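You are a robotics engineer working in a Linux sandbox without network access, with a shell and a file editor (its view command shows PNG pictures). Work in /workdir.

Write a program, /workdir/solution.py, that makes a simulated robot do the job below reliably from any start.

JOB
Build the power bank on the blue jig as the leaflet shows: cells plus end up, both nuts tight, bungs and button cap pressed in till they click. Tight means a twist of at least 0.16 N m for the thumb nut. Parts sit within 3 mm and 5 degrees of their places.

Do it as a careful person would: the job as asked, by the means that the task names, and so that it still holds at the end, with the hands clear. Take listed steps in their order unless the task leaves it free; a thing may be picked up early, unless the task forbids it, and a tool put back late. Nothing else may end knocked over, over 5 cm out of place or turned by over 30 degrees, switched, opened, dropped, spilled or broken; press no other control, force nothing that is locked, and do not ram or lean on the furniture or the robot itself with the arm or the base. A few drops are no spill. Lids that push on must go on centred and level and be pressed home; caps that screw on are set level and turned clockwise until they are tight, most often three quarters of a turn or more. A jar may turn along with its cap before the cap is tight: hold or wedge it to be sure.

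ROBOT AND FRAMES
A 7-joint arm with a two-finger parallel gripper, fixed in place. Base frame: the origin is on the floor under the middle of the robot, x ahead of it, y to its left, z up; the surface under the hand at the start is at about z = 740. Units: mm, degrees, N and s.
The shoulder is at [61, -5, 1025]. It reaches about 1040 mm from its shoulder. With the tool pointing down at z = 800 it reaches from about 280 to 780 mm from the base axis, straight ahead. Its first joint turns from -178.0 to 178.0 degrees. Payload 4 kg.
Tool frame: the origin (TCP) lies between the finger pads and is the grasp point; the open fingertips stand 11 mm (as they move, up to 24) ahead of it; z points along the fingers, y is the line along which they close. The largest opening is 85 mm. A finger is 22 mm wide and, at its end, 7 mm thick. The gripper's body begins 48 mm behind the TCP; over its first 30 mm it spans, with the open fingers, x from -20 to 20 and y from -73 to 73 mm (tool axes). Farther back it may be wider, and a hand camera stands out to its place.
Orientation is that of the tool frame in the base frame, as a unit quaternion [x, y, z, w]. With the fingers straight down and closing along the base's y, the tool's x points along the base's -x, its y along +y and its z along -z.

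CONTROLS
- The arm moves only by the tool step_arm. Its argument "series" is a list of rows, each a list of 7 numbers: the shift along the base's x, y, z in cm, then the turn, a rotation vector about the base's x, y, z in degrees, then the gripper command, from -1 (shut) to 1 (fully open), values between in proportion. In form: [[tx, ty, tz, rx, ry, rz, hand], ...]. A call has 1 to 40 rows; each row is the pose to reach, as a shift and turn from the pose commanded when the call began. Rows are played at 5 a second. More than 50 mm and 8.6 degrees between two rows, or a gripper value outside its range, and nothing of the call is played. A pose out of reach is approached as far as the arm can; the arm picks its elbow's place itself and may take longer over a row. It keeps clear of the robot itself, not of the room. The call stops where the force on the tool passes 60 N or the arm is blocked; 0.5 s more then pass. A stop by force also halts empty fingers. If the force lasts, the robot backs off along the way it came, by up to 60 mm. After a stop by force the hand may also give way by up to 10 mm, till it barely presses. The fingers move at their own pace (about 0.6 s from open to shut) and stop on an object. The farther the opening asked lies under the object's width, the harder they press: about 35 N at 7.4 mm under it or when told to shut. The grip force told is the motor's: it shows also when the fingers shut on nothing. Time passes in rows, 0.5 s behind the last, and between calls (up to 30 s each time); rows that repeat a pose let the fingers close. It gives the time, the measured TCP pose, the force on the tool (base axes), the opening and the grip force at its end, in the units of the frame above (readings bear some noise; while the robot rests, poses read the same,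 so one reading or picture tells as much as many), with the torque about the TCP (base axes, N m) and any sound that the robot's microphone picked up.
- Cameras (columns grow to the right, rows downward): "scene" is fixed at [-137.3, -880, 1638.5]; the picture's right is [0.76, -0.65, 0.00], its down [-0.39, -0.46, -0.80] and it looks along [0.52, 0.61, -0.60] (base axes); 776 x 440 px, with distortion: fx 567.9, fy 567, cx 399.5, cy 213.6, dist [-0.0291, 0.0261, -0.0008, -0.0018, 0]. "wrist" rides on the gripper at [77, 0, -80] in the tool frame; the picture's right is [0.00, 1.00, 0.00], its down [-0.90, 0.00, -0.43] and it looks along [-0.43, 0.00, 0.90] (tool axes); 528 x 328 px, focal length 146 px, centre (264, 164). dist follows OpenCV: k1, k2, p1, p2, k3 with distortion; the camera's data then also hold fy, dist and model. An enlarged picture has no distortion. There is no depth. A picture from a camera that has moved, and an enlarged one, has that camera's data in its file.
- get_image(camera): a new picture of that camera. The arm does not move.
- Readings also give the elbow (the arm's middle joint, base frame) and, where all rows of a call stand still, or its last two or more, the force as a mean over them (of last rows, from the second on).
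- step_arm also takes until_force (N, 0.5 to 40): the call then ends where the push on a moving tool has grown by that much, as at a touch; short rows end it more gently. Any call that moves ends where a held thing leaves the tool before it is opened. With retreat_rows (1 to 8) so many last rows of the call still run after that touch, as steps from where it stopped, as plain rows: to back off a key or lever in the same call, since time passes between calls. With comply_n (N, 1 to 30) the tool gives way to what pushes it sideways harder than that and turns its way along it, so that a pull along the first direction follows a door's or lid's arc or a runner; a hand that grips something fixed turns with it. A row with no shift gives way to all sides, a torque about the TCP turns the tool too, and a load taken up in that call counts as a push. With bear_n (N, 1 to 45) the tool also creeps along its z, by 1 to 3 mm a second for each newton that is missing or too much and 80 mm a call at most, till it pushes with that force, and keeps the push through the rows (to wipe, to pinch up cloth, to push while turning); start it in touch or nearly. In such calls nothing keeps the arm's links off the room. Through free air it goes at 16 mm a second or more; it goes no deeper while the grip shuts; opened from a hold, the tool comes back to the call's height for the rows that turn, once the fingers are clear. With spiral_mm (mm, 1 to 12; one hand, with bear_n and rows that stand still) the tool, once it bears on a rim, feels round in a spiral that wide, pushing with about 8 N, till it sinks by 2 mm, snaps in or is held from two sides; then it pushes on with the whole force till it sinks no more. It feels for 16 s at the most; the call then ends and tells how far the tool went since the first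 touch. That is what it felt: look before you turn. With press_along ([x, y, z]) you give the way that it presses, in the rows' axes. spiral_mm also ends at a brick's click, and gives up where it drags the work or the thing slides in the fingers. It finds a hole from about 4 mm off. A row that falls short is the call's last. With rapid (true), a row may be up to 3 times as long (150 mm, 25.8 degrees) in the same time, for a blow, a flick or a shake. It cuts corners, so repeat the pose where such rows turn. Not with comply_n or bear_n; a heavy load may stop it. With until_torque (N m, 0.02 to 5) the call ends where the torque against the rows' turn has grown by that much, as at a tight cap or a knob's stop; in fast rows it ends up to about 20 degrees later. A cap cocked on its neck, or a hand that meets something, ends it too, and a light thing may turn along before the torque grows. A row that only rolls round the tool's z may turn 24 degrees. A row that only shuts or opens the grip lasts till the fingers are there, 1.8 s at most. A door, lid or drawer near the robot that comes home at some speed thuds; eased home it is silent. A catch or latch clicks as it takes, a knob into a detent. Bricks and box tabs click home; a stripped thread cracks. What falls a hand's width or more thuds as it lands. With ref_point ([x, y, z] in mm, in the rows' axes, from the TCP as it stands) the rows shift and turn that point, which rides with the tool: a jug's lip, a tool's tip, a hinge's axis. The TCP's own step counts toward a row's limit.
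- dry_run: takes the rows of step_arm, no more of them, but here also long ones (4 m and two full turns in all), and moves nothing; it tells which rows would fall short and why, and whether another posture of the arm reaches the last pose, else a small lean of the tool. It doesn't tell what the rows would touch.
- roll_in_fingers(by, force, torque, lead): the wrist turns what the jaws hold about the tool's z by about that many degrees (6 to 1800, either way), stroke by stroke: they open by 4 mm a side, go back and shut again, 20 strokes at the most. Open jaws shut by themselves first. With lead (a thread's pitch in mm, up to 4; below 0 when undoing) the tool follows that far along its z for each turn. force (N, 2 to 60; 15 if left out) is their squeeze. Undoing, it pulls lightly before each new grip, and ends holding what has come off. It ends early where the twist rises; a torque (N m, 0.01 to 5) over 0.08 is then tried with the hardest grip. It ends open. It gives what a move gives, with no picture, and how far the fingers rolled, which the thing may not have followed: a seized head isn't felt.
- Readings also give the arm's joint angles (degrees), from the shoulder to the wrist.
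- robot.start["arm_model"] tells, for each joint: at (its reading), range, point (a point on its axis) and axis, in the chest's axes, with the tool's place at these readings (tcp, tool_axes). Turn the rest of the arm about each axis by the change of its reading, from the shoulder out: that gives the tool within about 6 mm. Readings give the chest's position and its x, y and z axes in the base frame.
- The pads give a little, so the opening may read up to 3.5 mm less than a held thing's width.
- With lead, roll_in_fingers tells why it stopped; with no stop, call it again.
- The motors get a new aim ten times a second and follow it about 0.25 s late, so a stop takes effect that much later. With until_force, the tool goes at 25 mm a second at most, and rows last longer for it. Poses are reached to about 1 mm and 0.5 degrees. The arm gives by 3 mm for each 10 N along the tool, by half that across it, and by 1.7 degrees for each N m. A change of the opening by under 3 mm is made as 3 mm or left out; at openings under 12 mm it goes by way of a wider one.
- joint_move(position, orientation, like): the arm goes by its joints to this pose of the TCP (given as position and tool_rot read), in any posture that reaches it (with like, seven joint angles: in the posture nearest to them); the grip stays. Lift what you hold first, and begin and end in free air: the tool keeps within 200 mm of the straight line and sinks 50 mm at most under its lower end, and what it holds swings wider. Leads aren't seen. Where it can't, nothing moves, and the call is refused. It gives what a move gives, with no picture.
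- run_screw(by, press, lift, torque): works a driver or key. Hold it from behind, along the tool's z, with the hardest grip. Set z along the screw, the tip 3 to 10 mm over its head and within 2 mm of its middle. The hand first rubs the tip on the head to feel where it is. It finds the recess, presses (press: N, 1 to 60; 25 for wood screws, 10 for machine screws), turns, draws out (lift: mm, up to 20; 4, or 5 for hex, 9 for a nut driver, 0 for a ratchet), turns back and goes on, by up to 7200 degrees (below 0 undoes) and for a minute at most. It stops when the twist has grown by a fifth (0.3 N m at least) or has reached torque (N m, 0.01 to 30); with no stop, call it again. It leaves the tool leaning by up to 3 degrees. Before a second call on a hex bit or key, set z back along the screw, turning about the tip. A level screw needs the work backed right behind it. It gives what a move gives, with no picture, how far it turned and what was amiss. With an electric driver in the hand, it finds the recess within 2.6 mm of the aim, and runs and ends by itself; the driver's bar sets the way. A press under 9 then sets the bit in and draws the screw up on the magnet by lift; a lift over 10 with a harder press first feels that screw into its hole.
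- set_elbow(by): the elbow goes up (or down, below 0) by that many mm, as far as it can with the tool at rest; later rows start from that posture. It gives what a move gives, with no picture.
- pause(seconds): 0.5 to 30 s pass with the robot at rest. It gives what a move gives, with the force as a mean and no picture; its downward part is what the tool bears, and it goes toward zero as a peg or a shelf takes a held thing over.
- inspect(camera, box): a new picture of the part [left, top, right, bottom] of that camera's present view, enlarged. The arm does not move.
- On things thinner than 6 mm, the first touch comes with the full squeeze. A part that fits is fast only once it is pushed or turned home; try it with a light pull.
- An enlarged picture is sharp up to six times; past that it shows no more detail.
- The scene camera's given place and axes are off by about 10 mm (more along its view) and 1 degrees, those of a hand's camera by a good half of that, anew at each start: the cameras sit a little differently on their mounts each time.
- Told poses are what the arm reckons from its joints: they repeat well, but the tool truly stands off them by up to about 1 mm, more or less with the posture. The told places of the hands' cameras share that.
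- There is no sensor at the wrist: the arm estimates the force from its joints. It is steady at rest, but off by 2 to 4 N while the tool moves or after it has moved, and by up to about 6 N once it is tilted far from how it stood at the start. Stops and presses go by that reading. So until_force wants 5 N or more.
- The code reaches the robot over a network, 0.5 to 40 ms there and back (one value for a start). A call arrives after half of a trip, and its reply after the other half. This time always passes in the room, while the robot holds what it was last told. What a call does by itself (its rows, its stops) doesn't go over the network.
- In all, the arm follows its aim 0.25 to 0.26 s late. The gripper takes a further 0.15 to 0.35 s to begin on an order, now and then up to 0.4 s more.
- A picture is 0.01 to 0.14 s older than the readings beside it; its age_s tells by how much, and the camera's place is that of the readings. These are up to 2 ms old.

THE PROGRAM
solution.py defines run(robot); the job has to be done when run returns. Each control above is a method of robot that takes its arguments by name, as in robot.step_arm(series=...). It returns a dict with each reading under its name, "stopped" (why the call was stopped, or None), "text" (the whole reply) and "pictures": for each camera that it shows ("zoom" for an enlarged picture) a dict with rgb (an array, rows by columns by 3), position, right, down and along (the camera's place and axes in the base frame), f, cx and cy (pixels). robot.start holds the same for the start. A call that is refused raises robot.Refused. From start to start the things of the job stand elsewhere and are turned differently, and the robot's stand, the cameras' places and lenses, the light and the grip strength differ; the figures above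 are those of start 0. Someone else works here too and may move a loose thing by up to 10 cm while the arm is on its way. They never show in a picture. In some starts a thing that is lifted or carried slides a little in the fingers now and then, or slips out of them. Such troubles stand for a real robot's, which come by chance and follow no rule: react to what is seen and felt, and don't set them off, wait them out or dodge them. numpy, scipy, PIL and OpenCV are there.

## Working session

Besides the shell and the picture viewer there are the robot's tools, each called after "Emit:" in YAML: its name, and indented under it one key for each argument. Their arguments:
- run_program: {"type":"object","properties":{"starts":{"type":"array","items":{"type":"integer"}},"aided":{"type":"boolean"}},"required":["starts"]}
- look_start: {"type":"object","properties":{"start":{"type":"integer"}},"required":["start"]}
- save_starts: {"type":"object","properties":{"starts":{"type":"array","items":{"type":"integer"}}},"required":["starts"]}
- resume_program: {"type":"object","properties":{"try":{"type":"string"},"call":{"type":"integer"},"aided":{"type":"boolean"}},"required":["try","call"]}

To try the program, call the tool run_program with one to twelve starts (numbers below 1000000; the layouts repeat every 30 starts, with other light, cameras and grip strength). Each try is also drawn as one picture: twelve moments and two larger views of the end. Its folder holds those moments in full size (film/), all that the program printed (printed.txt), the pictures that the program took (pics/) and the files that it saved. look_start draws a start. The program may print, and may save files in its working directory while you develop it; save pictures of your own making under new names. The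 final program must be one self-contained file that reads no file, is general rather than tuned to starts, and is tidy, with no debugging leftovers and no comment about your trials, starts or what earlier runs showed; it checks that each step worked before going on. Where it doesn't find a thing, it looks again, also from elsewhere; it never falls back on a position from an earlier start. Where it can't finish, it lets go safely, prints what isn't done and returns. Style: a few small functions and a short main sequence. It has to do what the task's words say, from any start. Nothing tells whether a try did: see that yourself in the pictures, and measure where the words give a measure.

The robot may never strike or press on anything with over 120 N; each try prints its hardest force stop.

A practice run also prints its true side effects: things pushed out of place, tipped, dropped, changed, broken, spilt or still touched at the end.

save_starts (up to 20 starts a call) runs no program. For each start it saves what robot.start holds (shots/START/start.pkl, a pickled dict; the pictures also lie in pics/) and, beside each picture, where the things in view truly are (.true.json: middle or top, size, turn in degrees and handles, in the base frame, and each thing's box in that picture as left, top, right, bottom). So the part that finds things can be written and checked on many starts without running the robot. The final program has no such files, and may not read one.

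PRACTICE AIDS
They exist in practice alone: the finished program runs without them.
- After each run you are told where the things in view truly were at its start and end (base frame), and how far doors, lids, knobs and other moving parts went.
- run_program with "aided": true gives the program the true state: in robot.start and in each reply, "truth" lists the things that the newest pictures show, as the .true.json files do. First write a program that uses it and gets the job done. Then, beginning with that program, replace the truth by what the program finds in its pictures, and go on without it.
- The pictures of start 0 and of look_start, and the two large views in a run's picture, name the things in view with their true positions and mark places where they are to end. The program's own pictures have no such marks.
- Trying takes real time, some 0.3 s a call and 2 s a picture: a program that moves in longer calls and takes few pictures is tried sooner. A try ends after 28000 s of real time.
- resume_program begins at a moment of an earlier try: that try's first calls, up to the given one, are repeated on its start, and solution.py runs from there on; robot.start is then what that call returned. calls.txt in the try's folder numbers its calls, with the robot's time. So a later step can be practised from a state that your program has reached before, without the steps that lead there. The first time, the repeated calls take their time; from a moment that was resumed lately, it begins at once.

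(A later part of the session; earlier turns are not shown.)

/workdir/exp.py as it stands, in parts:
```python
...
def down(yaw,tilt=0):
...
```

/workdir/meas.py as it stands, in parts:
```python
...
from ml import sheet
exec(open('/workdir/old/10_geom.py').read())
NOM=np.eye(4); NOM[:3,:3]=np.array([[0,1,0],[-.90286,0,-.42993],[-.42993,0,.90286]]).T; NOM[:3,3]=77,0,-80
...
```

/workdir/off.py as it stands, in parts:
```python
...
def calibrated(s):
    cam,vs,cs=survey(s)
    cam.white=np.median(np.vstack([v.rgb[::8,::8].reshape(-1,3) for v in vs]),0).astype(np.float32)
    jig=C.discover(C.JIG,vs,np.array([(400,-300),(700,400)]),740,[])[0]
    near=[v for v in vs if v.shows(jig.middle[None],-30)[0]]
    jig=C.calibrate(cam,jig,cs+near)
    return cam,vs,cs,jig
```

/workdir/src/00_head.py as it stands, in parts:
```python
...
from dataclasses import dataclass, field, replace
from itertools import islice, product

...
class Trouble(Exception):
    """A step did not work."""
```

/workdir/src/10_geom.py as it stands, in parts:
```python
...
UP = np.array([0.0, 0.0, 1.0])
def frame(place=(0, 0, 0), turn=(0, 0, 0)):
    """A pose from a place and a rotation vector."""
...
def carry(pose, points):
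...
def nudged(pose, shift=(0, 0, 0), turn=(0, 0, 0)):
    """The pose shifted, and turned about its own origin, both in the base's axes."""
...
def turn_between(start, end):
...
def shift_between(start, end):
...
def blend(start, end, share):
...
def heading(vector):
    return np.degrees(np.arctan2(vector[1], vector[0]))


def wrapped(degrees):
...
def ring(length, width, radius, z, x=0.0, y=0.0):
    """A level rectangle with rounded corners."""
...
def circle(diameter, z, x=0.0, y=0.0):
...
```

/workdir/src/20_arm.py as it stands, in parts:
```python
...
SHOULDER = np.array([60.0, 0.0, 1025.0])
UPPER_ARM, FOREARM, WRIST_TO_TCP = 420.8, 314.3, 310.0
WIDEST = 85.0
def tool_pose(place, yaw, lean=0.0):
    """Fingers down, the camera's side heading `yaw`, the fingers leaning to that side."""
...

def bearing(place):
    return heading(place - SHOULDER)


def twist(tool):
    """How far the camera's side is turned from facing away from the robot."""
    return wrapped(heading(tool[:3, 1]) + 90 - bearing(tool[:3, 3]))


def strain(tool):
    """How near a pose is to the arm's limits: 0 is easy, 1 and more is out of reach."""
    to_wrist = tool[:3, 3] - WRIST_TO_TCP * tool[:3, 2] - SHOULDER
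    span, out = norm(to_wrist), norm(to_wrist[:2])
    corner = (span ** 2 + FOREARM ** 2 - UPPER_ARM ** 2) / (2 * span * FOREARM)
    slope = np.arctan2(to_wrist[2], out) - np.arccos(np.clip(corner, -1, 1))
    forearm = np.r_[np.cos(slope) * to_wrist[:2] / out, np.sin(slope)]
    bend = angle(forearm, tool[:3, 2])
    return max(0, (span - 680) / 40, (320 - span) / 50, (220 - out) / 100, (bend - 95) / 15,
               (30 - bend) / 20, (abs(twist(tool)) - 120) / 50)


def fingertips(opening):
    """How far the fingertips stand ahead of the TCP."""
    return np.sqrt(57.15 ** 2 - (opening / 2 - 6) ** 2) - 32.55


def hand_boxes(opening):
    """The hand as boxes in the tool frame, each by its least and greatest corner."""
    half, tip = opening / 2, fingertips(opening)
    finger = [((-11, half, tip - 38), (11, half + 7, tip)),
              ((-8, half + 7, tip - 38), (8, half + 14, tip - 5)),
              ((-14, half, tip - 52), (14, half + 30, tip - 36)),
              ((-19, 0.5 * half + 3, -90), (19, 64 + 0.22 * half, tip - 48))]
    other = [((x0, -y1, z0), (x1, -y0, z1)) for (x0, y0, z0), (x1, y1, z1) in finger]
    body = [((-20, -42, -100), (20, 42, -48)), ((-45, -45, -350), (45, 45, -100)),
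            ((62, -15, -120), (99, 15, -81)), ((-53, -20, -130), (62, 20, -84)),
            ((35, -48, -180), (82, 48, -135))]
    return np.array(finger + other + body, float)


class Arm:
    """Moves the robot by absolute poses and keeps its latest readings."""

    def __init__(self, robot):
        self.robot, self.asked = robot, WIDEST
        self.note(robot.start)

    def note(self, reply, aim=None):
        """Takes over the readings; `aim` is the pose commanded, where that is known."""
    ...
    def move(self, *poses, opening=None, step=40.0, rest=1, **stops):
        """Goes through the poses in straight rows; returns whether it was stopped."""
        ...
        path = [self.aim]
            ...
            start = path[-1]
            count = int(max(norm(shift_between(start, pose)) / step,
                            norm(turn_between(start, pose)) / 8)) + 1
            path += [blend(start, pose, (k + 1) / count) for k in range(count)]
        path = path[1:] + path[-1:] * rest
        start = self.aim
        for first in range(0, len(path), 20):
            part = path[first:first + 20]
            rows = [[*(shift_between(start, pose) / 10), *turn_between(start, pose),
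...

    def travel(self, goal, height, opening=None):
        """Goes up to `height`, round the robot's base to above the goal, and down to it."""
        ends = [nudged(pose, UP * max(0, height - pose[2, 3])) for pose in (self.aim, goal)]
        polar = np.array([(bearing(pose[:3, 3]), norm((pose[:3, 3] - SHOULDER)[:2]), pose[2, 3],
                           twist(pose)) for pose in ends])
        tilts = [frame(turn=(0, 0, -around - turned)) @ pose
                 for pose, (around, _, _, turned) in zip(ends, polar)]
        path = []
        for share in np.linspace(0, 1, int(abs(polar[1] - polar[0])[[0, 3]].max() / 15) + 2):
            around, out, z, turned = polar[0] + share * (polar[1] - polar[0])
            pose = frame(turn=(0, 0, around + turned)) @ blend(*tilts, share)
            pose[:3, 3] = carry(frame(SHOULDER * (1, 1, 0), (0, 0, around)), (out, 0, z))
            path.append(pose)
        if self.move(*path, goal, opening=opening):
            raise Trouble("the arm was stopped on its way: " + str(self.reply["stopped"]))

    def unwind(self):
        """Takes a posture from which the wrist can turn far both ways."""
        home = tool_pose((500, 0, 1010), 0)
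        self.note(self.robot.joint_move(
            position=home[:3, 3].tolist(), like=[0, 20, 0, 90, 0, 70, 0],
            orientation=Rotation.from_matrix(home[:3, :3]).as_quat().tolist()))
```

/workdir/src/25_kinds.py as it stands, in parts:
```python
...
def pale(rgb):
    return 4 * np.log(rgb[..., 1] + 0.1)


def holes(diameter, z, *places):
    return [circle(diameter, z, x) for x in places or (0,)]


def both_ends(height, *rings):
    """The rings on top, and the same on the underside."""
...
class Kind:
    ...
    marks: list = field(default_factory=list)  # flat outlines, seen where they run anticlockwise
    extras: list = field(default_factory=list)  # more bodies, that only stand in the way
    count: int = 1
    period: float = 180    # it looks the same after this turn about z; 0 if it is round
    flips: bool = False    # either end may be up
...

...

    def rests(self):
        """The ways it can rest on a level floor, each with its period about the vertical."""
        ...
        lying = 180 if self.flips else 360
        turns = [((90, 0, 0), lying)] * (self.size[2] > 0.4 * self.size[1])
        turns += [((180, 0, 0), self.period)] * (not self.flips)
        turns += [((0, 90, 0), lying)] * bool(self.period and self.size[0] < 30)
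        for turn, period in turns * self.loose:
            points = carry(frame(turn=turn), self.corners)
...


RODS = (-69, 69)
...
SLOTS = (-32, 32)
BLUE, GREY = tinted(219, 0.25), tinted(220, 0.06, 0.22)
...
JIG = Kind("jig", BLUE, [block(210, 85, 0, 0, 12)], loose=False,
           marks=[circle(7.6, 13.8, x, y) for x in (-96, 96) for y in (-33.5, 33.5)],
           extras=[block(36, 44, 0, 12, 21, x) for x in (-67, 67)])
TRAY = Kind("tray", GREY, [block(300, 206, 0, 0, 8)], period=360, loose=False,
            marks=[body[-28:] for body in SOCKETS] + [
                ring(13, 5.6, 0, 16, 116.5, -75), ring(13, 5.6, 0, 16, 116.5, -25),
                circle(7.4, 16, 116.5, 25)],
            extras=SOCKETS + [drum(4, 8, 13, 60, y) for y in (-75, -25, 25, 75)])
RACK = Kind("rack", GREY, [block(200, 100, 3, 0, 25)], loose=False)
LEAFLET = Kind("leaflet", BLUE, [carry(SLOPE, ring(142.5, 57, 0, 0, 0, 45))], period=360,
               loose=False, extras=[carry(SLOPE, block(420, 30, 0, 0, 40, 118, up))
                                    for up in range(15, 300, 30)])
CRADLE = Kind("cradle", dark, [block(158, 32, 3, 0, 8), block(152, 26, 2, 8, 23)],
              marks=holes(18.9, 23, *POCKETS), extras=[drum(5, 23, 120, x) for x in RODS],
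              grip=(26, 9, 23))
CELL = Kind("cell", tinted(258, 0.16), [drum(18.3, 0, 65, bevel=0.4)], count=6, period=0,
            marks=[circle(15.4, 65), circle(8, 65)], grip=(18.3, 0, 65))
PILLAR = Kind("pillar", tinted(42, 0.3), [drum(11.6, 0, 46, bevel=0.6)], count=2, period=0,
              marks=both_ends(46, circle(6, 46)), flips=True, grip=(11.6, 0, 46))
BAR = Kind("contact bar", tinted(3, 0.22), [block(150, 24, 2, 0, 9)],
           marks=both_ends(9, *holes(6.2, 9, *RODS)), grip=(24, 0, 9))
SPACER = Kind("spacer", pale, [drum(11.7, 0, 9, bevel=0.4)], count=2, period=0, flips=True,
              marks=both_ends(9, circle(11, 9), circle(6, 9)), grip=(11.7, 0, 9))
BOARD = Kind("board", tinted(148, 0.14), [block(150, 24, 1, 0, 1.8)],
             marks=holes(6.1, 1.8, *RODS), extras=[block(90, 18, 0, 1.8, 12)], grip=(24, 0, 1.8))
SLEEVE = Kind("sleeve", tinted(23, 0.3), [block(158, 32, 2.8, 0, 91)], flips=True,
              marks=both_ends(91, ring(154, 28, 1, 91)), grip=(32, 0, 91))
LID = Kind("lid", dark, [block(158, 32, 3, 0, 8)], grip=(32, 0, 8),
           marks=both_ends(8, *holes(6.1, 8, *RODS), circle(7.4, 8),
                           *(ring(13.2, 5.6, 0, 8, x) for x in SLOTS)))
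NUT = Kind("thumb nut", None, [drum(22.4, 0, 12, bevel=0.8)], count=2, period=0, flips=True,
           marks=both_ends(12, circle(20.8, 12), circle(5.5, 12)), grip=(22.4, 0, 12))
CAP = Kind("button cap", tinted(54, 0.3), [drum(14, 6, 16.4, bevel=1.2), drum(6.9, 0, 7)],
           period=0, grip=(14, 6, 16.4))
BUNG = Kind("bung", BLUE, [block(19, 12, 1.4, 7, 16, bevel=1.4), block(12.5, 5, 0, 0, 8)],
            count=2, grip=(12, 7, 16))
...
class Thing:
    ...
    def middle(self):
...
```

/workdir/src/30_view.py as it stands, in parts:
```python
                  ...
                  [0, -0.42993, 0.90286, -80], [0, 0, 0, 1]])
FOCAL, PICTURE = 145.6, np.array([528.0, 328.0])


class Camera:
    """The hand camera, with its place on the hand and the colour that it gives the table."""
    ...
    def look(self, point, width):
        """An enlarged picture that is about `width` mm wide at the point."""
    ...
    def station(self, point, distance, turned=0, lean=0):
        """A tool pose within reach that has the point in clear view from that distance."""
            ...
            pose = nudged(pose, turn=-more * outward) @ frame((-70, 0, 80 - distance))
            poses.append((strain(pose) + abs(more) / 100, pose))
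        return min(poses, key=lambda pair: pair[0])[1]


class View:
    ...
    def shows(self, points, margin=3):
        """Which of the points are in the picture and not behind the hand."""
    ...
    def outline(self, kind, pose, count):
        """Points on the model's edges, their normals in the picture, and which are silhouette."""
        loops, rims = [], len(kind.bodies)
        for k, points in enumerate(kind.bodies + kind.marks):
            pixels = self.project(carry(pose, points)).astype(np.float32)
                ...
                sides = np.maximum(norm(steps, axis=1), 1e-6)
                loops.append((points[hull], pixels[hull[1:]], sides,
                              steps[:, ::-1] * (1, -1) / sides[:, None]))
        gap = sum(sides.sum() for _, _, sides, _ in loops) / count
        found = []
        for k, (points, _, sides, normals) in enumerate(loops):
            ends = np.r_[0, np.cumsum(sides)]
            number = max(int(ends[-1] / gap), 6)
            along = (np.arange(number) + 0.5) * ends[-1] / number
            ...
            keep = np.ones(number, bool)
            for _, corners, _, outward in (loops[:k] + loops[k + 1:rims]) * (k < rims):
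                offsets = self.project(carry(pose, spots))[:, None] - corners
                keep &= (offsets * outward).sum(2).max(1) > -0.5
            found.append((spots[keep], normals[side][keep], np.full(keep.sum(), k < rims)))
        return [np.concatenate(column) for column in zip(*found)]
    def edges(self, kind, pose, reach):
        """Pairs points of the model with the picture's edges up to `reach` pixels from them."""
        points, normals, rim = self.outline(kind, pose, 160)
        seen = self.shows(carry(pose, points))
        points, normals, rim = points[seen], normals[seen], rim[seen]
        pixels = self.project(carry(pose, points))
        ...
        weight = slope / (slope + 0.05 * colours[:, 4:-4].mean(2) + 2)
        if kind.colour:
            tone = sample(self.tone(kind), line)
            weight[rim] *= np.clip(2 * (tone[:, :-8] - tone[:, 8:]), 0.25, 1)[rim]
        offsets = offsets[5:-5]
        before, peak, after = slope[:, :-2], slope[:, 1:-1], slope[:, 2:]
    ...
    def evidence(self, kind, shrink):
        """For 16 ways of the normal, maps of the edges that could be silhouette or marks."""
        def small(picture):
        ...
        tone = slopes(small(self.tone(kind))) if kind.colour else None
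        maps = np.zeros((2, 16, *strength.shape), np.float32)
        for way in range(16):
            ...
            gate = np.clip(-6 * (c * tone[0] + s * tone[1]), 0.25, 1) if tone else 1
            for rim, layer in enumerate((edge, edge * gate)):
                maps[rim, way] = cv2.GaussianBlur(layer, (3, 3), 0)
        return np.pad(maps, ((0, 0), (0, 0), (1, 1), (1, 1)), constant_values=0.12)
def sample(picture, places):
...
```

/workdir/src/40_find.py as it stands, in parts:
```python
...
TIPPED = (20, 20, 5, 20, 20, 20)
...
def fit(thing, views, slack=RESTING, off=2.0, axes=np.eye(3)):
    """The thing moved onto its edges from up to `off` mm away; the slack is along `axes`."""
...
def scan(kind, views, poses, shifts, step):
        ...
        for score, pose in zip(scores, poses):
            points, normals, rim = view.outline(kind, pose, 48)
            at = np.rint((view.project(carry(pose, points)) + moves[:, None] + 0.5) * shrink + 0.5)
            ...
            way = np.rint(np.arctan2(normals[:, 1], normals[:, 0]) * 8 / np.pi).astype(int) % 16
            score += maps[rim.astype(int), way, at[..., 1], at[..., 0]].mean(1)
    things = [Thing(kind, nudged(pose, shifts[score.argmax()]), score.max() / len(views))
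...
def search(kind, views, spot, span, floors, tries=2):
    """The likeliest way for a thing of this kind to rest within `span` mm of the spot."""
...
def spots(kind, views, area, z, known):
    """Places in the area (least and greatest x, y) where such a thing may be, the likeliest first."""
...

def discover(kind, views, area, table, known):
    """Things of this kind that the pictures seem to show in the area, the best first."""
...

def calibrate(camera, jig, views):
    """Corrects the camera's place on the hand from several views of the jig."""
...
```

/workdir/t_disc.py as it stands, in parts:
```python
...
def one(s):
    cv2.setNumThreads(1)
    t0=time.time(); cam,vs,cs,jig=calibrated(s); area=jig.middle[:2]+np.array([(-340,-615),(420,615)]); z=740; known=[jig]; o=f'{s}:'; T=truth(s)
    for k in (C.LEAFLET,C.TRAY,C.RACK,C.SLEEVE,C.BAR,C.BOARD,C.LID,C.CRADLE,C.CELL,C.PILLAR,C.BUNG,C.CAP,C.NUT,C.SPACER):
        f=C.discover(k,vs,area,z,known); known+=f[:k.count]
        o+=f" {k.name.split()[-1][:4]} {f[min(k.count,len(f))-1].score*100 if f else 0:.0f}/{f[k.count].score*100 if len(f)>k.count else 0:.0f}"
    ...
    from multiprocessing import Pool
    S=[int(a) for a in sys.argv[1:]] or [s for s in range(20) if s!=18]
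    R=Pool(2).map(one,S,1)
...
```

View /tmp/m.png

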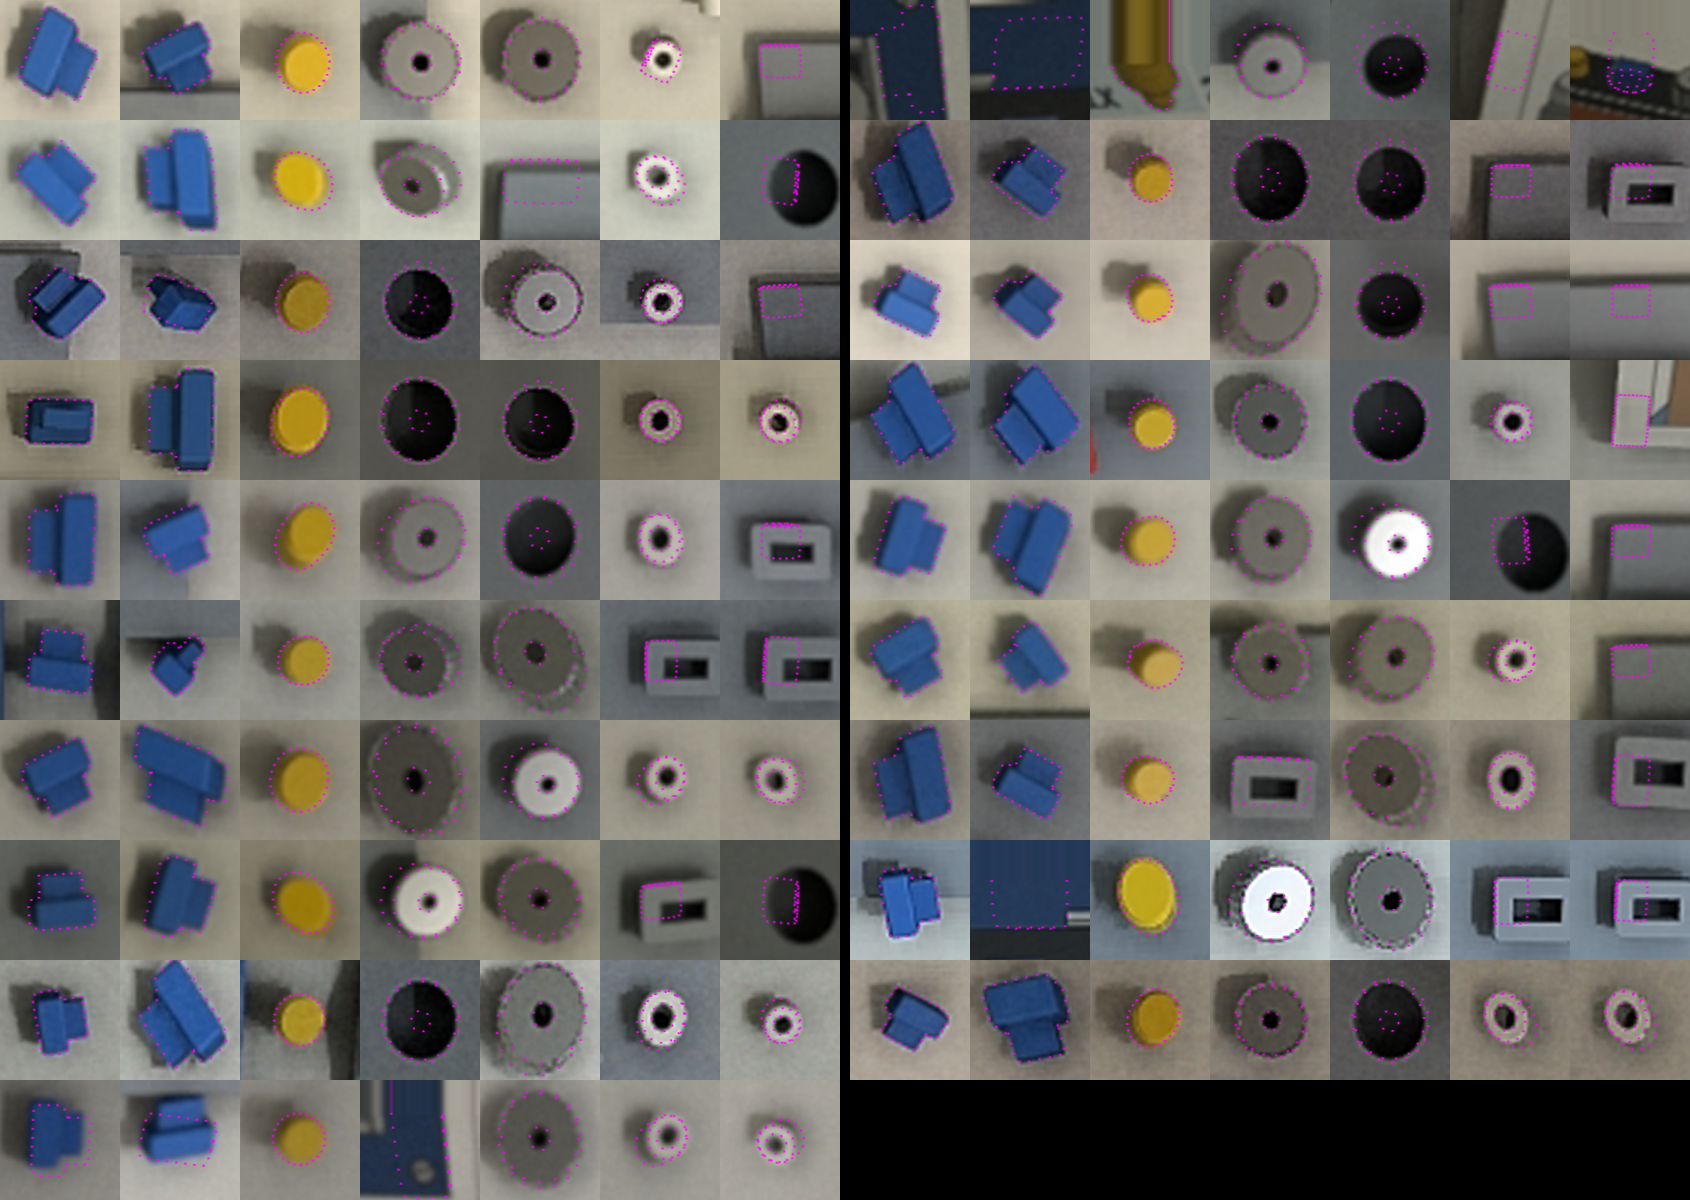

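```bash
cd /workdir; python - <<'E'
import re
def sub(f,*pairs):
    s=open(f).read()
    for a,b in zip(pairs[::2],pairs[1::2]):
        assert a in s,(f,a); s=s.replace(a,b)
    open(f,'w').write(s)
open('/workdir/ed.py','w').write('''def sub(f,*pairs):
    f='/workdir/src/'+f if '/' not in f else f
    s=open(f).read()
    for a,b in zip(pairs[::2],pairs[1::2]):
        assert a in s,(f,a); s=s.replace(a,b)
    open(f,'w').write(s)
def between(f,a,b,new):
    f='/workdir/src/'+f if '/' not in f else f
    s=open(f).read(); i=s.index(a); j=s.index(b,i) if b else len(s)
    open(f,'w').write(s[:i]+new+s[j:])
''')
E
python - <<'E'
from ed import *
# ---- arm
between('20_arm.py','def bearing','def fingertips','''def bearing(place):
    return heading(place - SHOULDER)


def twist(tool):
    """How far the camera's side is turned from facing away from the robot."""
    return wrapped(heading(tool[..., :3, 1]) + 90 - bearing(tool[..., :3, 3]))


def wrist(tool):
    return tool[..., :3, 3] - WRIST_TO_TCP * tool[..., :3, 2] - SHOULDER


def strain(tools):
    """How near each pose is to the arm's limits: 0 is easy, 1 and more is out of reach."""
    at = wrist(tools)
    span, out = norm(at, axis=-1), norm(at[..., :2], axis=-1)
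    corner = (span ** 2 + FOREARM ** 2 - UPPER_ARM ** 2) / (2 * span * FOREARM)
    slope = np.arctan2(at[..., 2], out) - np.arccos(np.clip(corner, -1, 1))
    along = (np.cos(slope) * (at * tools[..., :3, 2])[..., :2].sum(-1) / out
             + np.sin(slope) * tools[..., 2, 2])
    bend = np.degrees(np.arccos(np.clip(along, -1, 1)))
    return np.max([(norm(at + 40 * UP, axis=-1) - 675) / 40, (320 - span) / 50, (220 - out) / 100,
                   (bend - 95) / 15, (30 - bend) / 20, (abs(twist(tools)) - 120) / 50], axis=0).clip(0)


def drawn_in(tool, out):
    """The pose moved toward the robot until it is within reach and no farther out than `out`."""
    at, place = wrist(tool), tool[:3, 3] - SHOULDER
    excess = max(norm(at[:2]) - np.sqrt(max(LONGEST ** 2 - at[2] ** 2, 0)), norm(place[:2]) - out, 0)
    return nudged(tool, -excess * place * (1, 1, 0) / norm(place[:2]))


''')
sub('20_arm.py','UPPER_ARM, FOREARM, WRIST_TO_TCP = 420.8, 314.3, 310.0','UPPER_ARM, FOREARM, WRIST_TO_TCP, LONGEST = 420.8, 314.3, 310.0, 716.0',
'''    other = [((x0, -y1, z0), (x1, -y0, z1)) for (x0, y0, z0), (x1, y1, z1) in finger]
''','''    pairs = [box for (x0, y0, z0), (x1, y1, z1) in finger
             for box in (((x0, y0, z0), (x1, y1, z1)), ((x0, -y1, z0), (x1, -y0, z1)))]
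''','finger + other + body','pairs + body','((-53, -20, -130), (62, 20, -84))','((-53, -20, -130), (-20, 20, -84))',
'((35, -48, -180), (82, 48, -135))]','((35, -8, -135), (62, 8, -105)), ((35, -48, -180), (82, 48, -135))]',
'''class Arm:''','''@lru_cache
def hand_points(*openings):
    """Points all over the hand at these openings, those of the fingers first."""
    points = []
    for k, boxes in enumerate(zip(*map(hand_boxes, openings))):
        for low, high in np.unique(boxes, axis=0):
            counts = ((high - low) / (3.5 if k < 4 else 7 if low[2] > -200 else 14)).astype(int) + 2
            grid = np.array(list(product(*map(np.linspace, low, high, counts))))
            points.append(grid[(np.isclose(grid, low) | np.isclose(grid, high)).any(1)])
    return np.vstack(points).astype(np.float32)


class Arm:''','''        start = self.aim
        for first in range(0, len(path), 20):
            part = path[first:first + 20]''','''        start, size = self.aim, 40 if stops else 20
        for first in range(0, len(path), size):
            part = path[first:first + size]''')
between('20_arm.py','    def travel','    def unwind','''    def travel(self, goal, height, opening=None):
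        """Goes up to `height`, round the robot's base to above the goal, and down to it."""
        legs = [[drawn_in(nudged(pose, UP * rise), np.inf)
                 for rise in np.linspace(0, max(0, height - pose[2, 3]), 4)[1:]]
                for pose in (self.aim, goal)]
        far = norm(shift_between(self.aim, goal)[:2]) > 150
        ends = [drawn_in(leg[-1], 630 if far else np.inf) for leg in legs]
        polar = np.array([(bearing(pose[:3, 3]), norm((pose[:3, 3] - SHOULDER)[:2]), pose[2, 3],
                           twist(pose)) for pose in ends])
        tilts = [frame(turn=(0, 0, -around - turned)) @ pose
                 for pose, (around, _, _, turned) in zip(ends, polar)]
        swing = []
        for share in np.linspace(0, 1, int(abs(polar[1] - polar[0])[[0, 3]].max() / 15) + 2):
            around, out, z, turned = polar[0] + share * (polar[1] - polar[0])
            pose = frame(turn=(0, 0, around + turned)) @ blend(*tilts, share)
            pose[:3, 3] = carry(frame(SHOULDER * (1, 1, 0), (0, 0, around)), (out, 0, z))
            swing.append(drawn_in(pose, np.inf))
        if self.move(*legs[0], *swing, *legs[1][::-1], goal, opening=opening):
            raise Trouble(f"the arm was stopped on its way ({self.reply['stopped']})")

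''')
sub('20_arm.py','''            count = int(max(norm(shift_between(start, pose)) / step,
                            norm(turn_between(start, pose)) / 8)) + 1
''','''            count = int(max(norm(shift_between(start, pose)) / step,
                            norm(turn_between(start, pose)) / 8) + 0.999)
''','path = path[1:] + path[-1:] * rest','path = path[1:] + path[-1:] * max(rest, len(path) == 1)')
sub('10_geom.py','return np.degrees(np.arctan2(vector[1], vector[0]))','return np.degrees(np.arctan2(vector[..., 1], vector[..., 0]))')
sub('00_head.py','from itertools','from functools import lru_cache\nfrom itertools')
# ---- kinds
sub('25_kinds.py','''    return 4 * np.log(rgb[..., 1] + 0.1)''','''    return 4 * np.log(rgb[..., 1] + 0.1) - 3 * GREY(rgb)''',
'def holes(','def circles(','holes(','circles(',
'''    extras: list''','''    holes: list = field(default_factory=list)  # marks that are darker within
    extras: list''',
'marks=[circle(15.4, 65), circle(8, 65)],','marks=[circle(15.4, 65)], holes=[circle(8, 65)],',
'marks=both_ends(46, circle(6, 46))','holes=both_ends(46, circle(6, 46))',
'marks=both_ends(9, circle(11, 9), circle(6, 9)),','marks=both_ends(9, circle(11, 9)), holes=both_ends(9, circle(6, 9)),\n             ',
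'marks=both_ends(12, circle(20.8, 12), circle(5.5, 12)),','marks=both_ends(12, circle(20.8, 12)), holes=both_ends(12, circle(5.5, 12)),\n          ',
'marks=both_ends(9, *circles(6.2, 9, *RODS))','marks=circles(6.2, 9, *RODS)',
'''marks=both_ends(8, *circles(6.1, 8, *RODS), circle(7.4, 8),
                           *(ring(13.2, 5.6, 0, 8, x) for x in SLOTS)))''','''marks=[*circles(6.1, 8, *RODS), circle(7.4, 8), *(ring(13.2, 5.6, 0, 8, x) for x in SLOTS)])''',
'''        turns = [((90, 0, 0), lying)] * (self.size[2] > 0.4 * self.size[1])
''','''        turns = [((90, 0, 0), lying)]
''','''bool(self.period and self.size[0] < 30)
        for turn, period in turns * self.loose:''','''bool(self.period)
        for turn, period in turns * (self.loose and self.size[0] < 30):''',
'''    def rests(self):''','''    def twins(self):
        """The turns about its middle that leave it the same."""
        return np.array([frame(self.middle, (0, 0, spin)) @ frame(turn=(flip, 0, 0))
                         @ frame(-self.middle) for flip in (0, 180)[:1 + self.flips]
                         for spin in range(0, 360, self.period or 15)])

    def rests(self):''','period: float','period: int')
# ---- view
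sub('30_view.py','kind.bodies + kind.marks):','kind.bodies + kind.marks + kind.holes):',
'''                loops.append((points[hull], pixels[hull[1:]], sides,
                              steps[:, ::-1] * (1, -1) / sides[:, None]))
        gap = sum(sides.sum() for _, _, sides, _ in loops) / count
        found = []
        for k, (points, _, sides, normals) in enumerate(loops):''','''                sort = RIM if k < rims else MARK if k < rims + len(kind.marks) else HOLE
                loops.append((points[hull], pixels[hull[1:]], sides,
                              steps[:, ::-1] * (1, -1) / sides[:, None], sort))
        gap = sum(loop[2].sum() for loop in loops) / count
        found = []
        for k, (points, _, sides, normals, sort) in enumerate(loops):''',
'number = max(int(ends[-1] / gap), 6)','number = max(int(ends[-1] / gap * (2 if sort == HOLE else 1)), 6)',
'for _, corners, _, outward in (loops[:k] + loops[k + 1:rims]) * (k < rims):','for _, corners, _, outward, _ in (loops[:k] + loops[k + 1:rims]) * (sort == RIM):',
'np.full(keep.sum(), k < rims)','np.full(keep.sum(), sort)',
'their normals in the picture, and which are silhouette."""','their normals in the picture, and the sorts of edge."""',
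'points, normals, rim = self.outline','points, normals, sort = self.outline','points, normals, rim = points[seen], normals[seen], rim[seen]','points, normals, sort = points[seen], normals[seen], sort[seen]',
'''        if kind.colour:
            tone = sample(self.tone(kind), line)
            weight[rim] *= np.clip(2 * (tone[:, :-8] - tone[:, 8:]), 0.25, 1)[rim]
''','''        aside = (normals[:, None, ::-1] * (0.75, -0.75)).astype(np.float32)
        across = norm(sample(self.rgb, line + aside) - sample(self.rgb, line - aside), axis=2)
        weight /= 1 + (across[:, 4:-4] / (slope + 1e-3)) ** 2
        weight[sort == HOLE] *= (colours[:, 5:-3] > colours[:, 3:-5]).mean(2)[sort == HOLE]
        if kind.colour:
            tone = sample(self.tone(kind), line)
            weight[sort == RIM] *= np.clip(2 * (tone[:, :-8] - tone[:, 8:]), 0.25, 1)[sort == RIM]
''','maps of the edges that could be silhouette or marks."""','maps of the edges of each sort."""',
'np.zeros((2, 16','np.zeros((3, 16','''            for rim, layer in enumerate((edge, edge * gate)):
                maps[rim, way] = cv2.GaussianBlur(layer, (3, 3), 0)''','''            rising = c * across[..., 1] + s * down[..., 1] > 0
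            for sort, layer in ((RIM, edge * gate), (MARK, edge), (HOLE, edge * rising)):
                maps[sort, way] = cv2.GaussianBlur(layer, (3, 3), 0)''',
'''np.array([528.0, 328.0])
''','''np.array([528.0, 328.0])
RIM, MARK, HOLE = range(3)
''','poses.append((strain(pose) + abs(more) / 100, pose))','poses.append((strain(pose) + abs(more) / 100, pose))')
sub('40_find.py','points, normals, rim = view.outline','points, normals, sort = view.outline','maps[rim.astype(int), way','maps[sort, way')
between('40_find.py','def discover','def calibrate','')
E
cat > src/50_bench.py <<'E'
# ---------------------------------------------------------------- the bench

TABLE = np.array([(-345.0, -615.0), (440.0, 615.0)])  # its corners, from the jig that is fixed on it
TALLEST = 135.0


class Relief:
    """The height of the table, the walls and some solids, each grown by a margin."""

    def __init__(self, bench, solids, margin):
        self.corner = bench.area[0] - 200
        self.heights = np.full(np.ptp(TABLE, axis=0).astype(int) + 210, bench.table, np.float32)
        self.heights[-10:] = self.heights[:, -10:] = bench.table + 2000
        for solid in sorted(solids, key=lambda solid: solid[:, 2].max()):
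            outline = np.rint(16 * (solid[:, :2] - self.corner)[:, ::-1]).astype(np.int32)
            cv2.fillConvexPoly(self.heights, cv2.convexHull(outline), solid[:, 2].max(), shift=4)
        window = cv2.getStructuringElement(cv2.MORPH_ELLIPSE, (2 * margin + 1,) * 2)
        self.heights = cv2.dilate(self.heights, window)

    def depth(self, points):
        """How far each point lies under the surface."""
        at = (points[:, :2] - self.corner + 0.5).astype(int).clip(0, np.array(self.heights.shape) - 1)
        return self.heights[at[:, 0], at[:, 1]] - points[:, 2]


class Bench:
    """What is known of the table and the things on it."""

    def __init__(self, arm):
        self.arm, self.camera = arm, Camera(arm)
        self.table, self.things, self.jig, self.area = 740.0, [], None, None

    def others(self, thing=None):
        return [other for other in self.things if other is not thing]

    def relief(self, margin, without=None, more=()):
        solids = [solid for thing in self.others(without) for solid in thing.solids()]
        return Relief(self, solids + list(more), margin)

    def travel(self, goal, load=np.zeros((0, 3)), opening=None):
        """Goes to a pose with the hand, and the load's points in it, passing above everything."""
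        points = np.vstack([hand_points(int(self.arm.asked)), load])
        hang = max(-(points @ pose[2, :3]).min() for pose in (self.arm.aim, goal))
        self.arm.travel(goal, self.table + TALLEST + 15 + hang, opening)

    def glance(self, point, distance, width, turned=0, lean=0):
        """A picture of a point from as near to that distance as the things around it allow."""
        pose = self.camera.station(point, distance, turned, lean)
        if self.things:
            relief = self.relief(12)
            for farther in range(0, 200, 20):
                pose = self.camera.station(point, distance + farther, turned, lean)
                if relief.depth(carry(pose, hand_points(int(WIDEST)))).max() < -20:
                    break
            else:
                pose = self.camera.station(point, distance + 100, 0, 35)
        self.travel(pose)
        return self.camera.look(point, width)

    def find_jig(self):
        """Finds the jig, and with it the table and the camera's true place on the hand."""
        for y in (0, 250, -250):
            spot = np.array([550, y, self.table])
            view = self.glance(spot, 380, 800)
            self.camera.white = np.median(view.rgb[:200].reshape(-1, 3), axis=0)
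            area = spot[:2] + np.array([(-250, -400), (200, 400)])
            found = [search(JIG, [view], at, 50, [self.table])
                     for at in islice(spots(JIG, [view], area, self.table + 12, []), 4)]
            jig = max(found, key=lambda thing: thing.score, default=None)
            if jig and jig.score > 0.3:
                views = [self.glance(jig.middle, 235, width, turned, lean) for turned, lean, width
                         in ((0, 28, 300), (100, 10, 420), (-100, 10, 420), (0, -15, 300))]
                self.jig = calibrate(self.camera, jig, views + [view])
                if self.jig.score > 0.4:
                    self.table, self.things = self.jig.pose[2, 3], [self.jig]
                    self.area = self.jig.middle[:2] + TABLE
                    return
        raise Trouble("the jig was not found")

    def survey(self, lean=0):
        """Pictures of the whole table."""
        places = [self.jig.pose[:3, 3] + (x, y, 0) for k, y in enumerate(range(-460, 461, 230))
                  for x in (-190, 30, 250)[::(-1) ** k]]
        return [self.glance(place, 370, 470, -bearing(place), lean) for place in places]

    def floors(self, kind):
        return self.table + np.array([0, 8, 16][:1 + kind.loose + (kind in (BAR, BOARD, LID))])

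    def discover(self, kind, views, without=None):
        """Things of this kind that the pictures seem to show and that are new, the best first."""
        known, ground, found = self.others(without), self.relief(0, without), []
        limit = 24 if kind.colour in (None, pale) else 2 * kind.count + 2
        for spot in islice(spots(kind, views, self.area, self.table + kind.middle[2] + 3, known), limit):
            near = [view for view in views if view.shows(spot[None], -0.2 * kind.size[0])[0]]
            if near:
                found.append(search(kind, near, spot, 8 + 0.18 * max(kind.size), self.floors(kind),
                                    tries=1 if kind.loose else 2))
        distinct = []
        for thing in sorted(found, key=lambda thing: -thing.score):
            if ground.depth(thing.middle[None])[0] < 3 and all(
                    norm((thing.middle - other.middle)[:2]) > 0.9 * kind.size[1] for other in distinct):
                distinct.append(thing)
        return distinct

    def take_stock(self):
        views = self.survey()
        self.camera.white = np.median([view.rgb[::8, ::8] for view in views], axis=(0, 1, 2))
        for kind in (LEAFLET, TRAY, RACK, SLEEVE, BAR, BOARD, CRADLE, LID, CELL, PILLAR, BUNG, CAP,
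                     NUT, SPACER):
            self.things += [thing for thing in self.discover(kind, views)[:kind.count]
                            if thing.score > 0.2]

    def examine(self, thing):
        """Looks at a thing from two sides and measures how it rests; the score tells if it does."""
        kind, size = thing.kind, max(thing.kind.size)
        views = [self.glance(thing.middle, 170 + 0.4 * size, 70 + 1.3 * size, turned, 20)
                 for turned in (-50, 50)]
        best = search(kind, views, thing.middle, 7 + 0.05 * size, self.floors(kind), tries=3)
        tipped = fit(best, views, TIPPED, 3)
        tipped = fit(tipped, views, TIPPED, 2)
        return tipped if tipped.score > best.score + 0.04 else best

    def free_spot(self, thing):
        """The middle of a clear patch of table that the arm reaches well."""
        relief = self.relief(0, thing)
        room = cv2.distanceTransform((relief.heights < self.table + 1).astype(np.uint8), cv2.DIST_L2, 5)
        places = np.dstack(np.indices(room.shape)) + relief.corner
        worth = (np.minimum(room, 70 + thing.kind.size[0] / 2)
                 - 0.3 * abs(norm(places - SHOULDER[:2], axis=2) - 430)
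                 - 0.03 * norm(places - self.jig.middle[:2], axis=2))
        on_table = ((places > self.area[0] + 90) & (places < self.area[1] - 150)).all(2)
        return np.r_[places[on_table][worth[on_table].argmax()], self.table]


E
cat > src/60_plan.py <<'E'
# ---------------------------------------------------------------- choosing a grip

@dataclass
class Plan:
    cost: float
    width: float
    play: float        # how much wider than the part the fingers open
    grasp: np.ndarray  # the tool as it takes the part
    held: np.ndarray   # the part in the tool frame
    goal: np.ndarray   # where the part is to go
    drop: float        # how far above that the fingers have to let go


def pinches(kind, moving_only):
    """Ways to pinch a part: a frame at the top of the line of contact with y across the part,
    the width there, the line's length, how far beside the line a pad still holds, and a cost."""
    width, low, high = kind.grip
    if kind.size[0] > 100:
        return [(frame((x, 0, high)), width, high - low, 1, abs(x) / 40) for x in (0, 19, 45)]
    ways = [(frame((0, 0, high)), width, high - low, 1.5 if kind.period else -1, 0)]
    if kind.period:
        ways.append((frame((0, 0, high), (0, 0, 90)), kind.size[0], high - low, 3, 0.5))
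    if moving_only and kind.size[2] < 30:
        ways.append((frame(kind.middle, (90, 0, 0)) @ frame((0, 0, 2)), kind.size[2], 4, 1.5, 1.5))
    return ways


def holds(width, length, beside, slants):
    """Poses of the tool relative to a pinch's frame, each with a cost, the cheapest first."""
    line, found = np.linspace(0, length, 40), []
    for slant, aside, back in product(slants, (0, 2, -2, 4, -4, 6, -6, 8, -8),
                                      (17, 14, 11, 9.5, 8, 7, 6, 5, 4, 3)):
        across = aside - line * np.sin(np.radians(slant))
        behind = back - line * np.cos(np.radians(slant))
        inside = np.minimum(11 - abs(across), np.minimum(behind, 36 - behind)) + beside
        firmness = min(1, np.clip(inside / 4, 0, 1).mean() * max(1, length / 13))
        if firmness > 0.15:
            found.append((4 * (1 - firmness) + abs(slant) / 25 + abs(aside) / 8 + back / 200,
                          slant, (-aside, 0, back - fingertips(width))))
    for cost, slant, place in sorted(found):
        yield cost, tool_pose((0, 0, 0), 0, slant) @ frame(place)


def easiest(tools, extra, width, reliefs, drop, most):
    """Of these tool poses the one with most room, if it costs under `most`: its cost, its index,
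    the fingers' play, and how far it has to stay up."""
    load, lean = strain(tools), np.degrees(np.arccos(np.clip(-tools[:, 2, 2], -1, 1)))
    costs = extra + 2 * load + lean / 40 + 3 * abs(tools[:, 2, 1]) + abs(twist(tools)) / 400
    costs[(load >= 1) | (lean > 62) | (abs(tools[:, 2, 1]) > 0.6)] = np.inf
    best = None
    for k, play in product(np.argsort(costs)[:24], (11, 6)):
        cost = costs[k] + (11 - play) / 5
        if cost < most:
            points = hand_points(width, width + play)
            if reliefs[0].depth(carry(tools[k], points[:900:3])).max() > drop:
                continue
            points = carry(tools[k], points)
            rise = max(0, reliefs[0].depth(points).max() + 0.7)
            cost += rise / 6 + np.mean(reliefs[1].depth(points + rise * UP) > 0) * 12
            if rise <= drop and cost < most:
                most, best = cost, (cost, k, play, rise)
    return best


def plan(bench, thing, goals, steepest, drop, moving_only=False):
    """The best way to take a thing so that it can be let go at one of the goals, or None."""
    kind, twins = thing.kind, thing.kind.twins()
    extras = thing.solids()[len(kind.bodies):]
    slim = [carry(thing.pose, body * (1 - 5 / np.r_[kind.size[:2], np.inf])) for body in kind.bodies]
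    there = bench.relief(1, thing), bench.relief(6, thing)
    here = bench.relief(1, thing, slim + extras), there[1]
    ends = np.array([goal @ twin for goal in goals for twin in twins])
    slants = [slant for slant in (*range(-170, 180, 10), -45, 45, -135, 135) if abs(slant) <= steepest]
    best = Plan(30, *[None] * 6)
    for pinch, width, length, beside, fee in pinches(kind, moving_only):
        rolls = (0, 9, -9, 17, -17, 25, -25) if kind in (SLEEVE, CRADLE) else (0,)
        starts = np.array([thing.pose @ twin @ pinch @ frame((0, 0, -6), (roll, 0, 0))
                           @ frame((0, 0, 6)) @ inv(pinch) for roll in rolls for twin in twins])
        fees = np.repeat(np.abs(rolls) / 5, len(twins))
        for cost, hold in holds(width, length, beside, slants):
            cost, tool = cost + fee, pinch @ hold
            if cost > best.cost - 0.2:
                break
            take = easiest(starts @ tool, fees, width, here, 0, best.cost - cost)
            leave = take and easiest(ends @ tool, 0, width, there, drop, best.cost - cost - take[0])
            if leave:
                best = Plan(cost + take[0] + leave[0], width, (take[2], leave[2]),
                            starts[take[1]] @ tool, inv(tool), ends[leave[1]], leave[3])
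    return best if best.width else None


E
python build.py; cat >> off.py <<'E'
def bench_of(s):
    cam,vs,cs,jig=calibrated(s); b=C.Bench(cam.arm); b.camera=cam; jig.pose[2,3]=740; b.jig=jig; b.things=[jig]; b.area=jig.middle[:2]+C.TABLE
    return b,vs
E
python - <<'E'
from ed import *
sub('/workdir/off.py','jig=C.discover(C.JIG,vs,np.array([(400,-300),(700,400)]),740,[])[0]','p=next(C.spots(C.JIG,vs,np.array([(400,-300),(700,400)]),750,[])); jig=C.search(C.JIG,[v for v in vs if v.shows(p[None],-30)[0]],p,40,[740])')
sub('/workdir/t_disc.py',"cam,vs,cs,jig=calibrated(s); area=jig.middle[:2]+np.array([(-340,-615),(420,615)]); z=740; known=[jig];","b,vs=bench_of(s); known=b.things;",'C.discover(k,vs,area,z,known)','b.discover(k,vs)','C.LID,C.CRADLE','C.CRADLE,C.LID',"    ims=[]\n","    ims=[]; pickle.dump([(t.kind.name,t.pose,t.score) for t in known],open(f'/tmp/things{s}.pkl','wb'))\n",'if s!=18]','if s not in (1,15,18,19)]')
E
rm -f /tmp/m.png; export OMP_NUM_THREADS=1; time python t_disc.py
```

```text
888 lines
0: leaf 77/27 tray 47/15 rack 64/28 slee 40/21[ERR4] bar 66/0 boar 0/0MISSING[ERR999] crad 77/19 lid 22/13[ERR4] cell 52/0 pill 64/21 bung 45/30 cap 52/0 nut 60/56 spac 51/49[ERR26] 20s
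2: leaf 72/23 tray 51/16 rack 55/27 slee 49/28 bar 64/27 boar 0/0MISSING[ERR999] crad 53/18 lid 52/19 cell 50/0 pill 41/19 bung 60/20 cap 50/0 nut 53/51[ERR247] spac 39/33[ERR164][ERR252] 23s
3: leaf 43/27 tray 41/13 rack 50/19 slee 49/28[ERR3] bar 63/35 boar 33/19[ERR11] crad 52/20 lid 28/16 cell 52/0 pill 58/18 bung 33/0 cap 44/0 nut 47/47[ERR209] spac 35/27[ERR42] 26s
4: leaf 64/33 tray 51/12 rack 62/20 slee 64/23 bar 0/0MISSING[ERR999] boar 20/0[ERR81] crad 72/23 lid 39/30 cell 54/0 pill 54/26 bung 36/29 cap 59/9 nut 60/59[ERR156] spac 46/42[ERR187][ERR93] 22s
5: leaf 50/22 tray 49/10 rack 38/7 slee 67/33 bar 64/29[ERR3] boar 14/0[ERR84] crad 62/11 lid 47/15 cell 37/0 pill 56/17 bung 64/19 cap 53/0 nut 51/47[ERR186] spac 26/25[ERR225] 25s
6: leaf 50/18 tray 54/19 rack 58/21 slee 44/22 bar 66/27[ERR5] boar 49/23 crad 77/16 lid 45/21 cell 57/0 pill 61/25 bung 61/0 cap 61/0 nut 52/45[ERR238] spac 56/47 21s
7: leaf 72/34 tray 57/17 rack 59/27 slee 61/28 bar 62/24 boar 25/19[ERR59] crad 78/18 lid 51/24 cell 58/0 pill 58/22 bung 30/20 cap 45/0 nut 61/41 spac 34/32[ERR115][ERR227] 20s
8: leaf 72/30 tray 44/14 rack 60/16 slee 65/30 bar 0/0MISSING[ERR999] boar 57/26 crad 64/26 lid 59/21 cell 54/0 pill 64/25 bung 45/11 cap 52/0 nut 49/49[ERR333] spac 43/42[ERR185][ERR211] 21s
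9: leaf 64/32 tray 31/13 rack 52/22 slee 60/30 bar 64/28 boar 50/27[ERR3] crad 58/17 lid 49/32 cell 49/0 pill 58/17 bung 58/0 cap 49/0 nut 60/49 spac 35/33[ERR274][ERR94] 22s
10: leaf 50/22 tray 20/15 rack 29/24 slee 62/34 bar 63/24 boar 46/17 crad 71/21 lid 55/22 cell 54/0 pill 69/36 bung 56/50 cap 49/42 nut 43/43[ERR277] spac 39/36[ERR408] 20s
11: leaf 47/22 tray 42/16 rack 59/18 slee 63/32 bar 0/0MISSING[ERR999] boar 27/0[ERR79] crad 75/18 lid 51/21 cell 49/0 pill 64/25 bung 54/27 cap 52/0 nut 58/53 spac 40/39[ERR169][ERR333] 19s
12: leaf 48/20 tray 33/17 rack 46/18 slee 52/29 bar 68/31 boar 51/30[ERR5] crad 51/22 lid 50/17 cell 40/0 pill 48/27 bung 60/0 cap 50/0 nut 51/44 spac 36/33[ERR267] 22s
13: leaf 57/23 tray 34/17 rack 64/18 slee 66/58 bar 65/28 boar 65/24 crad 78/11 lid 11/0[ERR308] cell 54/0 pill 63/35 bung 51/49 cap 50/43 nut 51/49[ERR215] spac 54/45[ERR264] 19s
14: leaf 44/20 tray 31/16 rack 56/24 slee 58/25 bar 56/31[ERR4] boar 24/23[ERR89] crad 47/21[ERR20] lid 48/31 cell 52/0 pill 60/18 bung 51/19 cap 42/0 nut 54/49 spac 28/26[ERR310][ERR111] 24s
16: leaf 62/29 tray 47/14 rack 47/18 slee 67/33 bar 64/0[ERR8] boar 23/20[ERR87] crad 62/27 lid 56/24 cell 55/0 pill 64/23 bung 64/22 cap 53/0 nut 59/54 spac 47/47[ERR316] 24s
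17: leaf 72/23 tray 48/15 rack 60/23 slee 61/27 bar 0/0MISSING[ERR999] boar 0/0MISSING[ERR999] crad 66/22 lid 56/21 cell 58/0 pill 66/31 bung 71/29 cap 55/0 nut 61/60 spac 44/43[ERR236][ERR203] 22s
real	3m0.113s
user	5m36.561s
sys	0m11.879s
```

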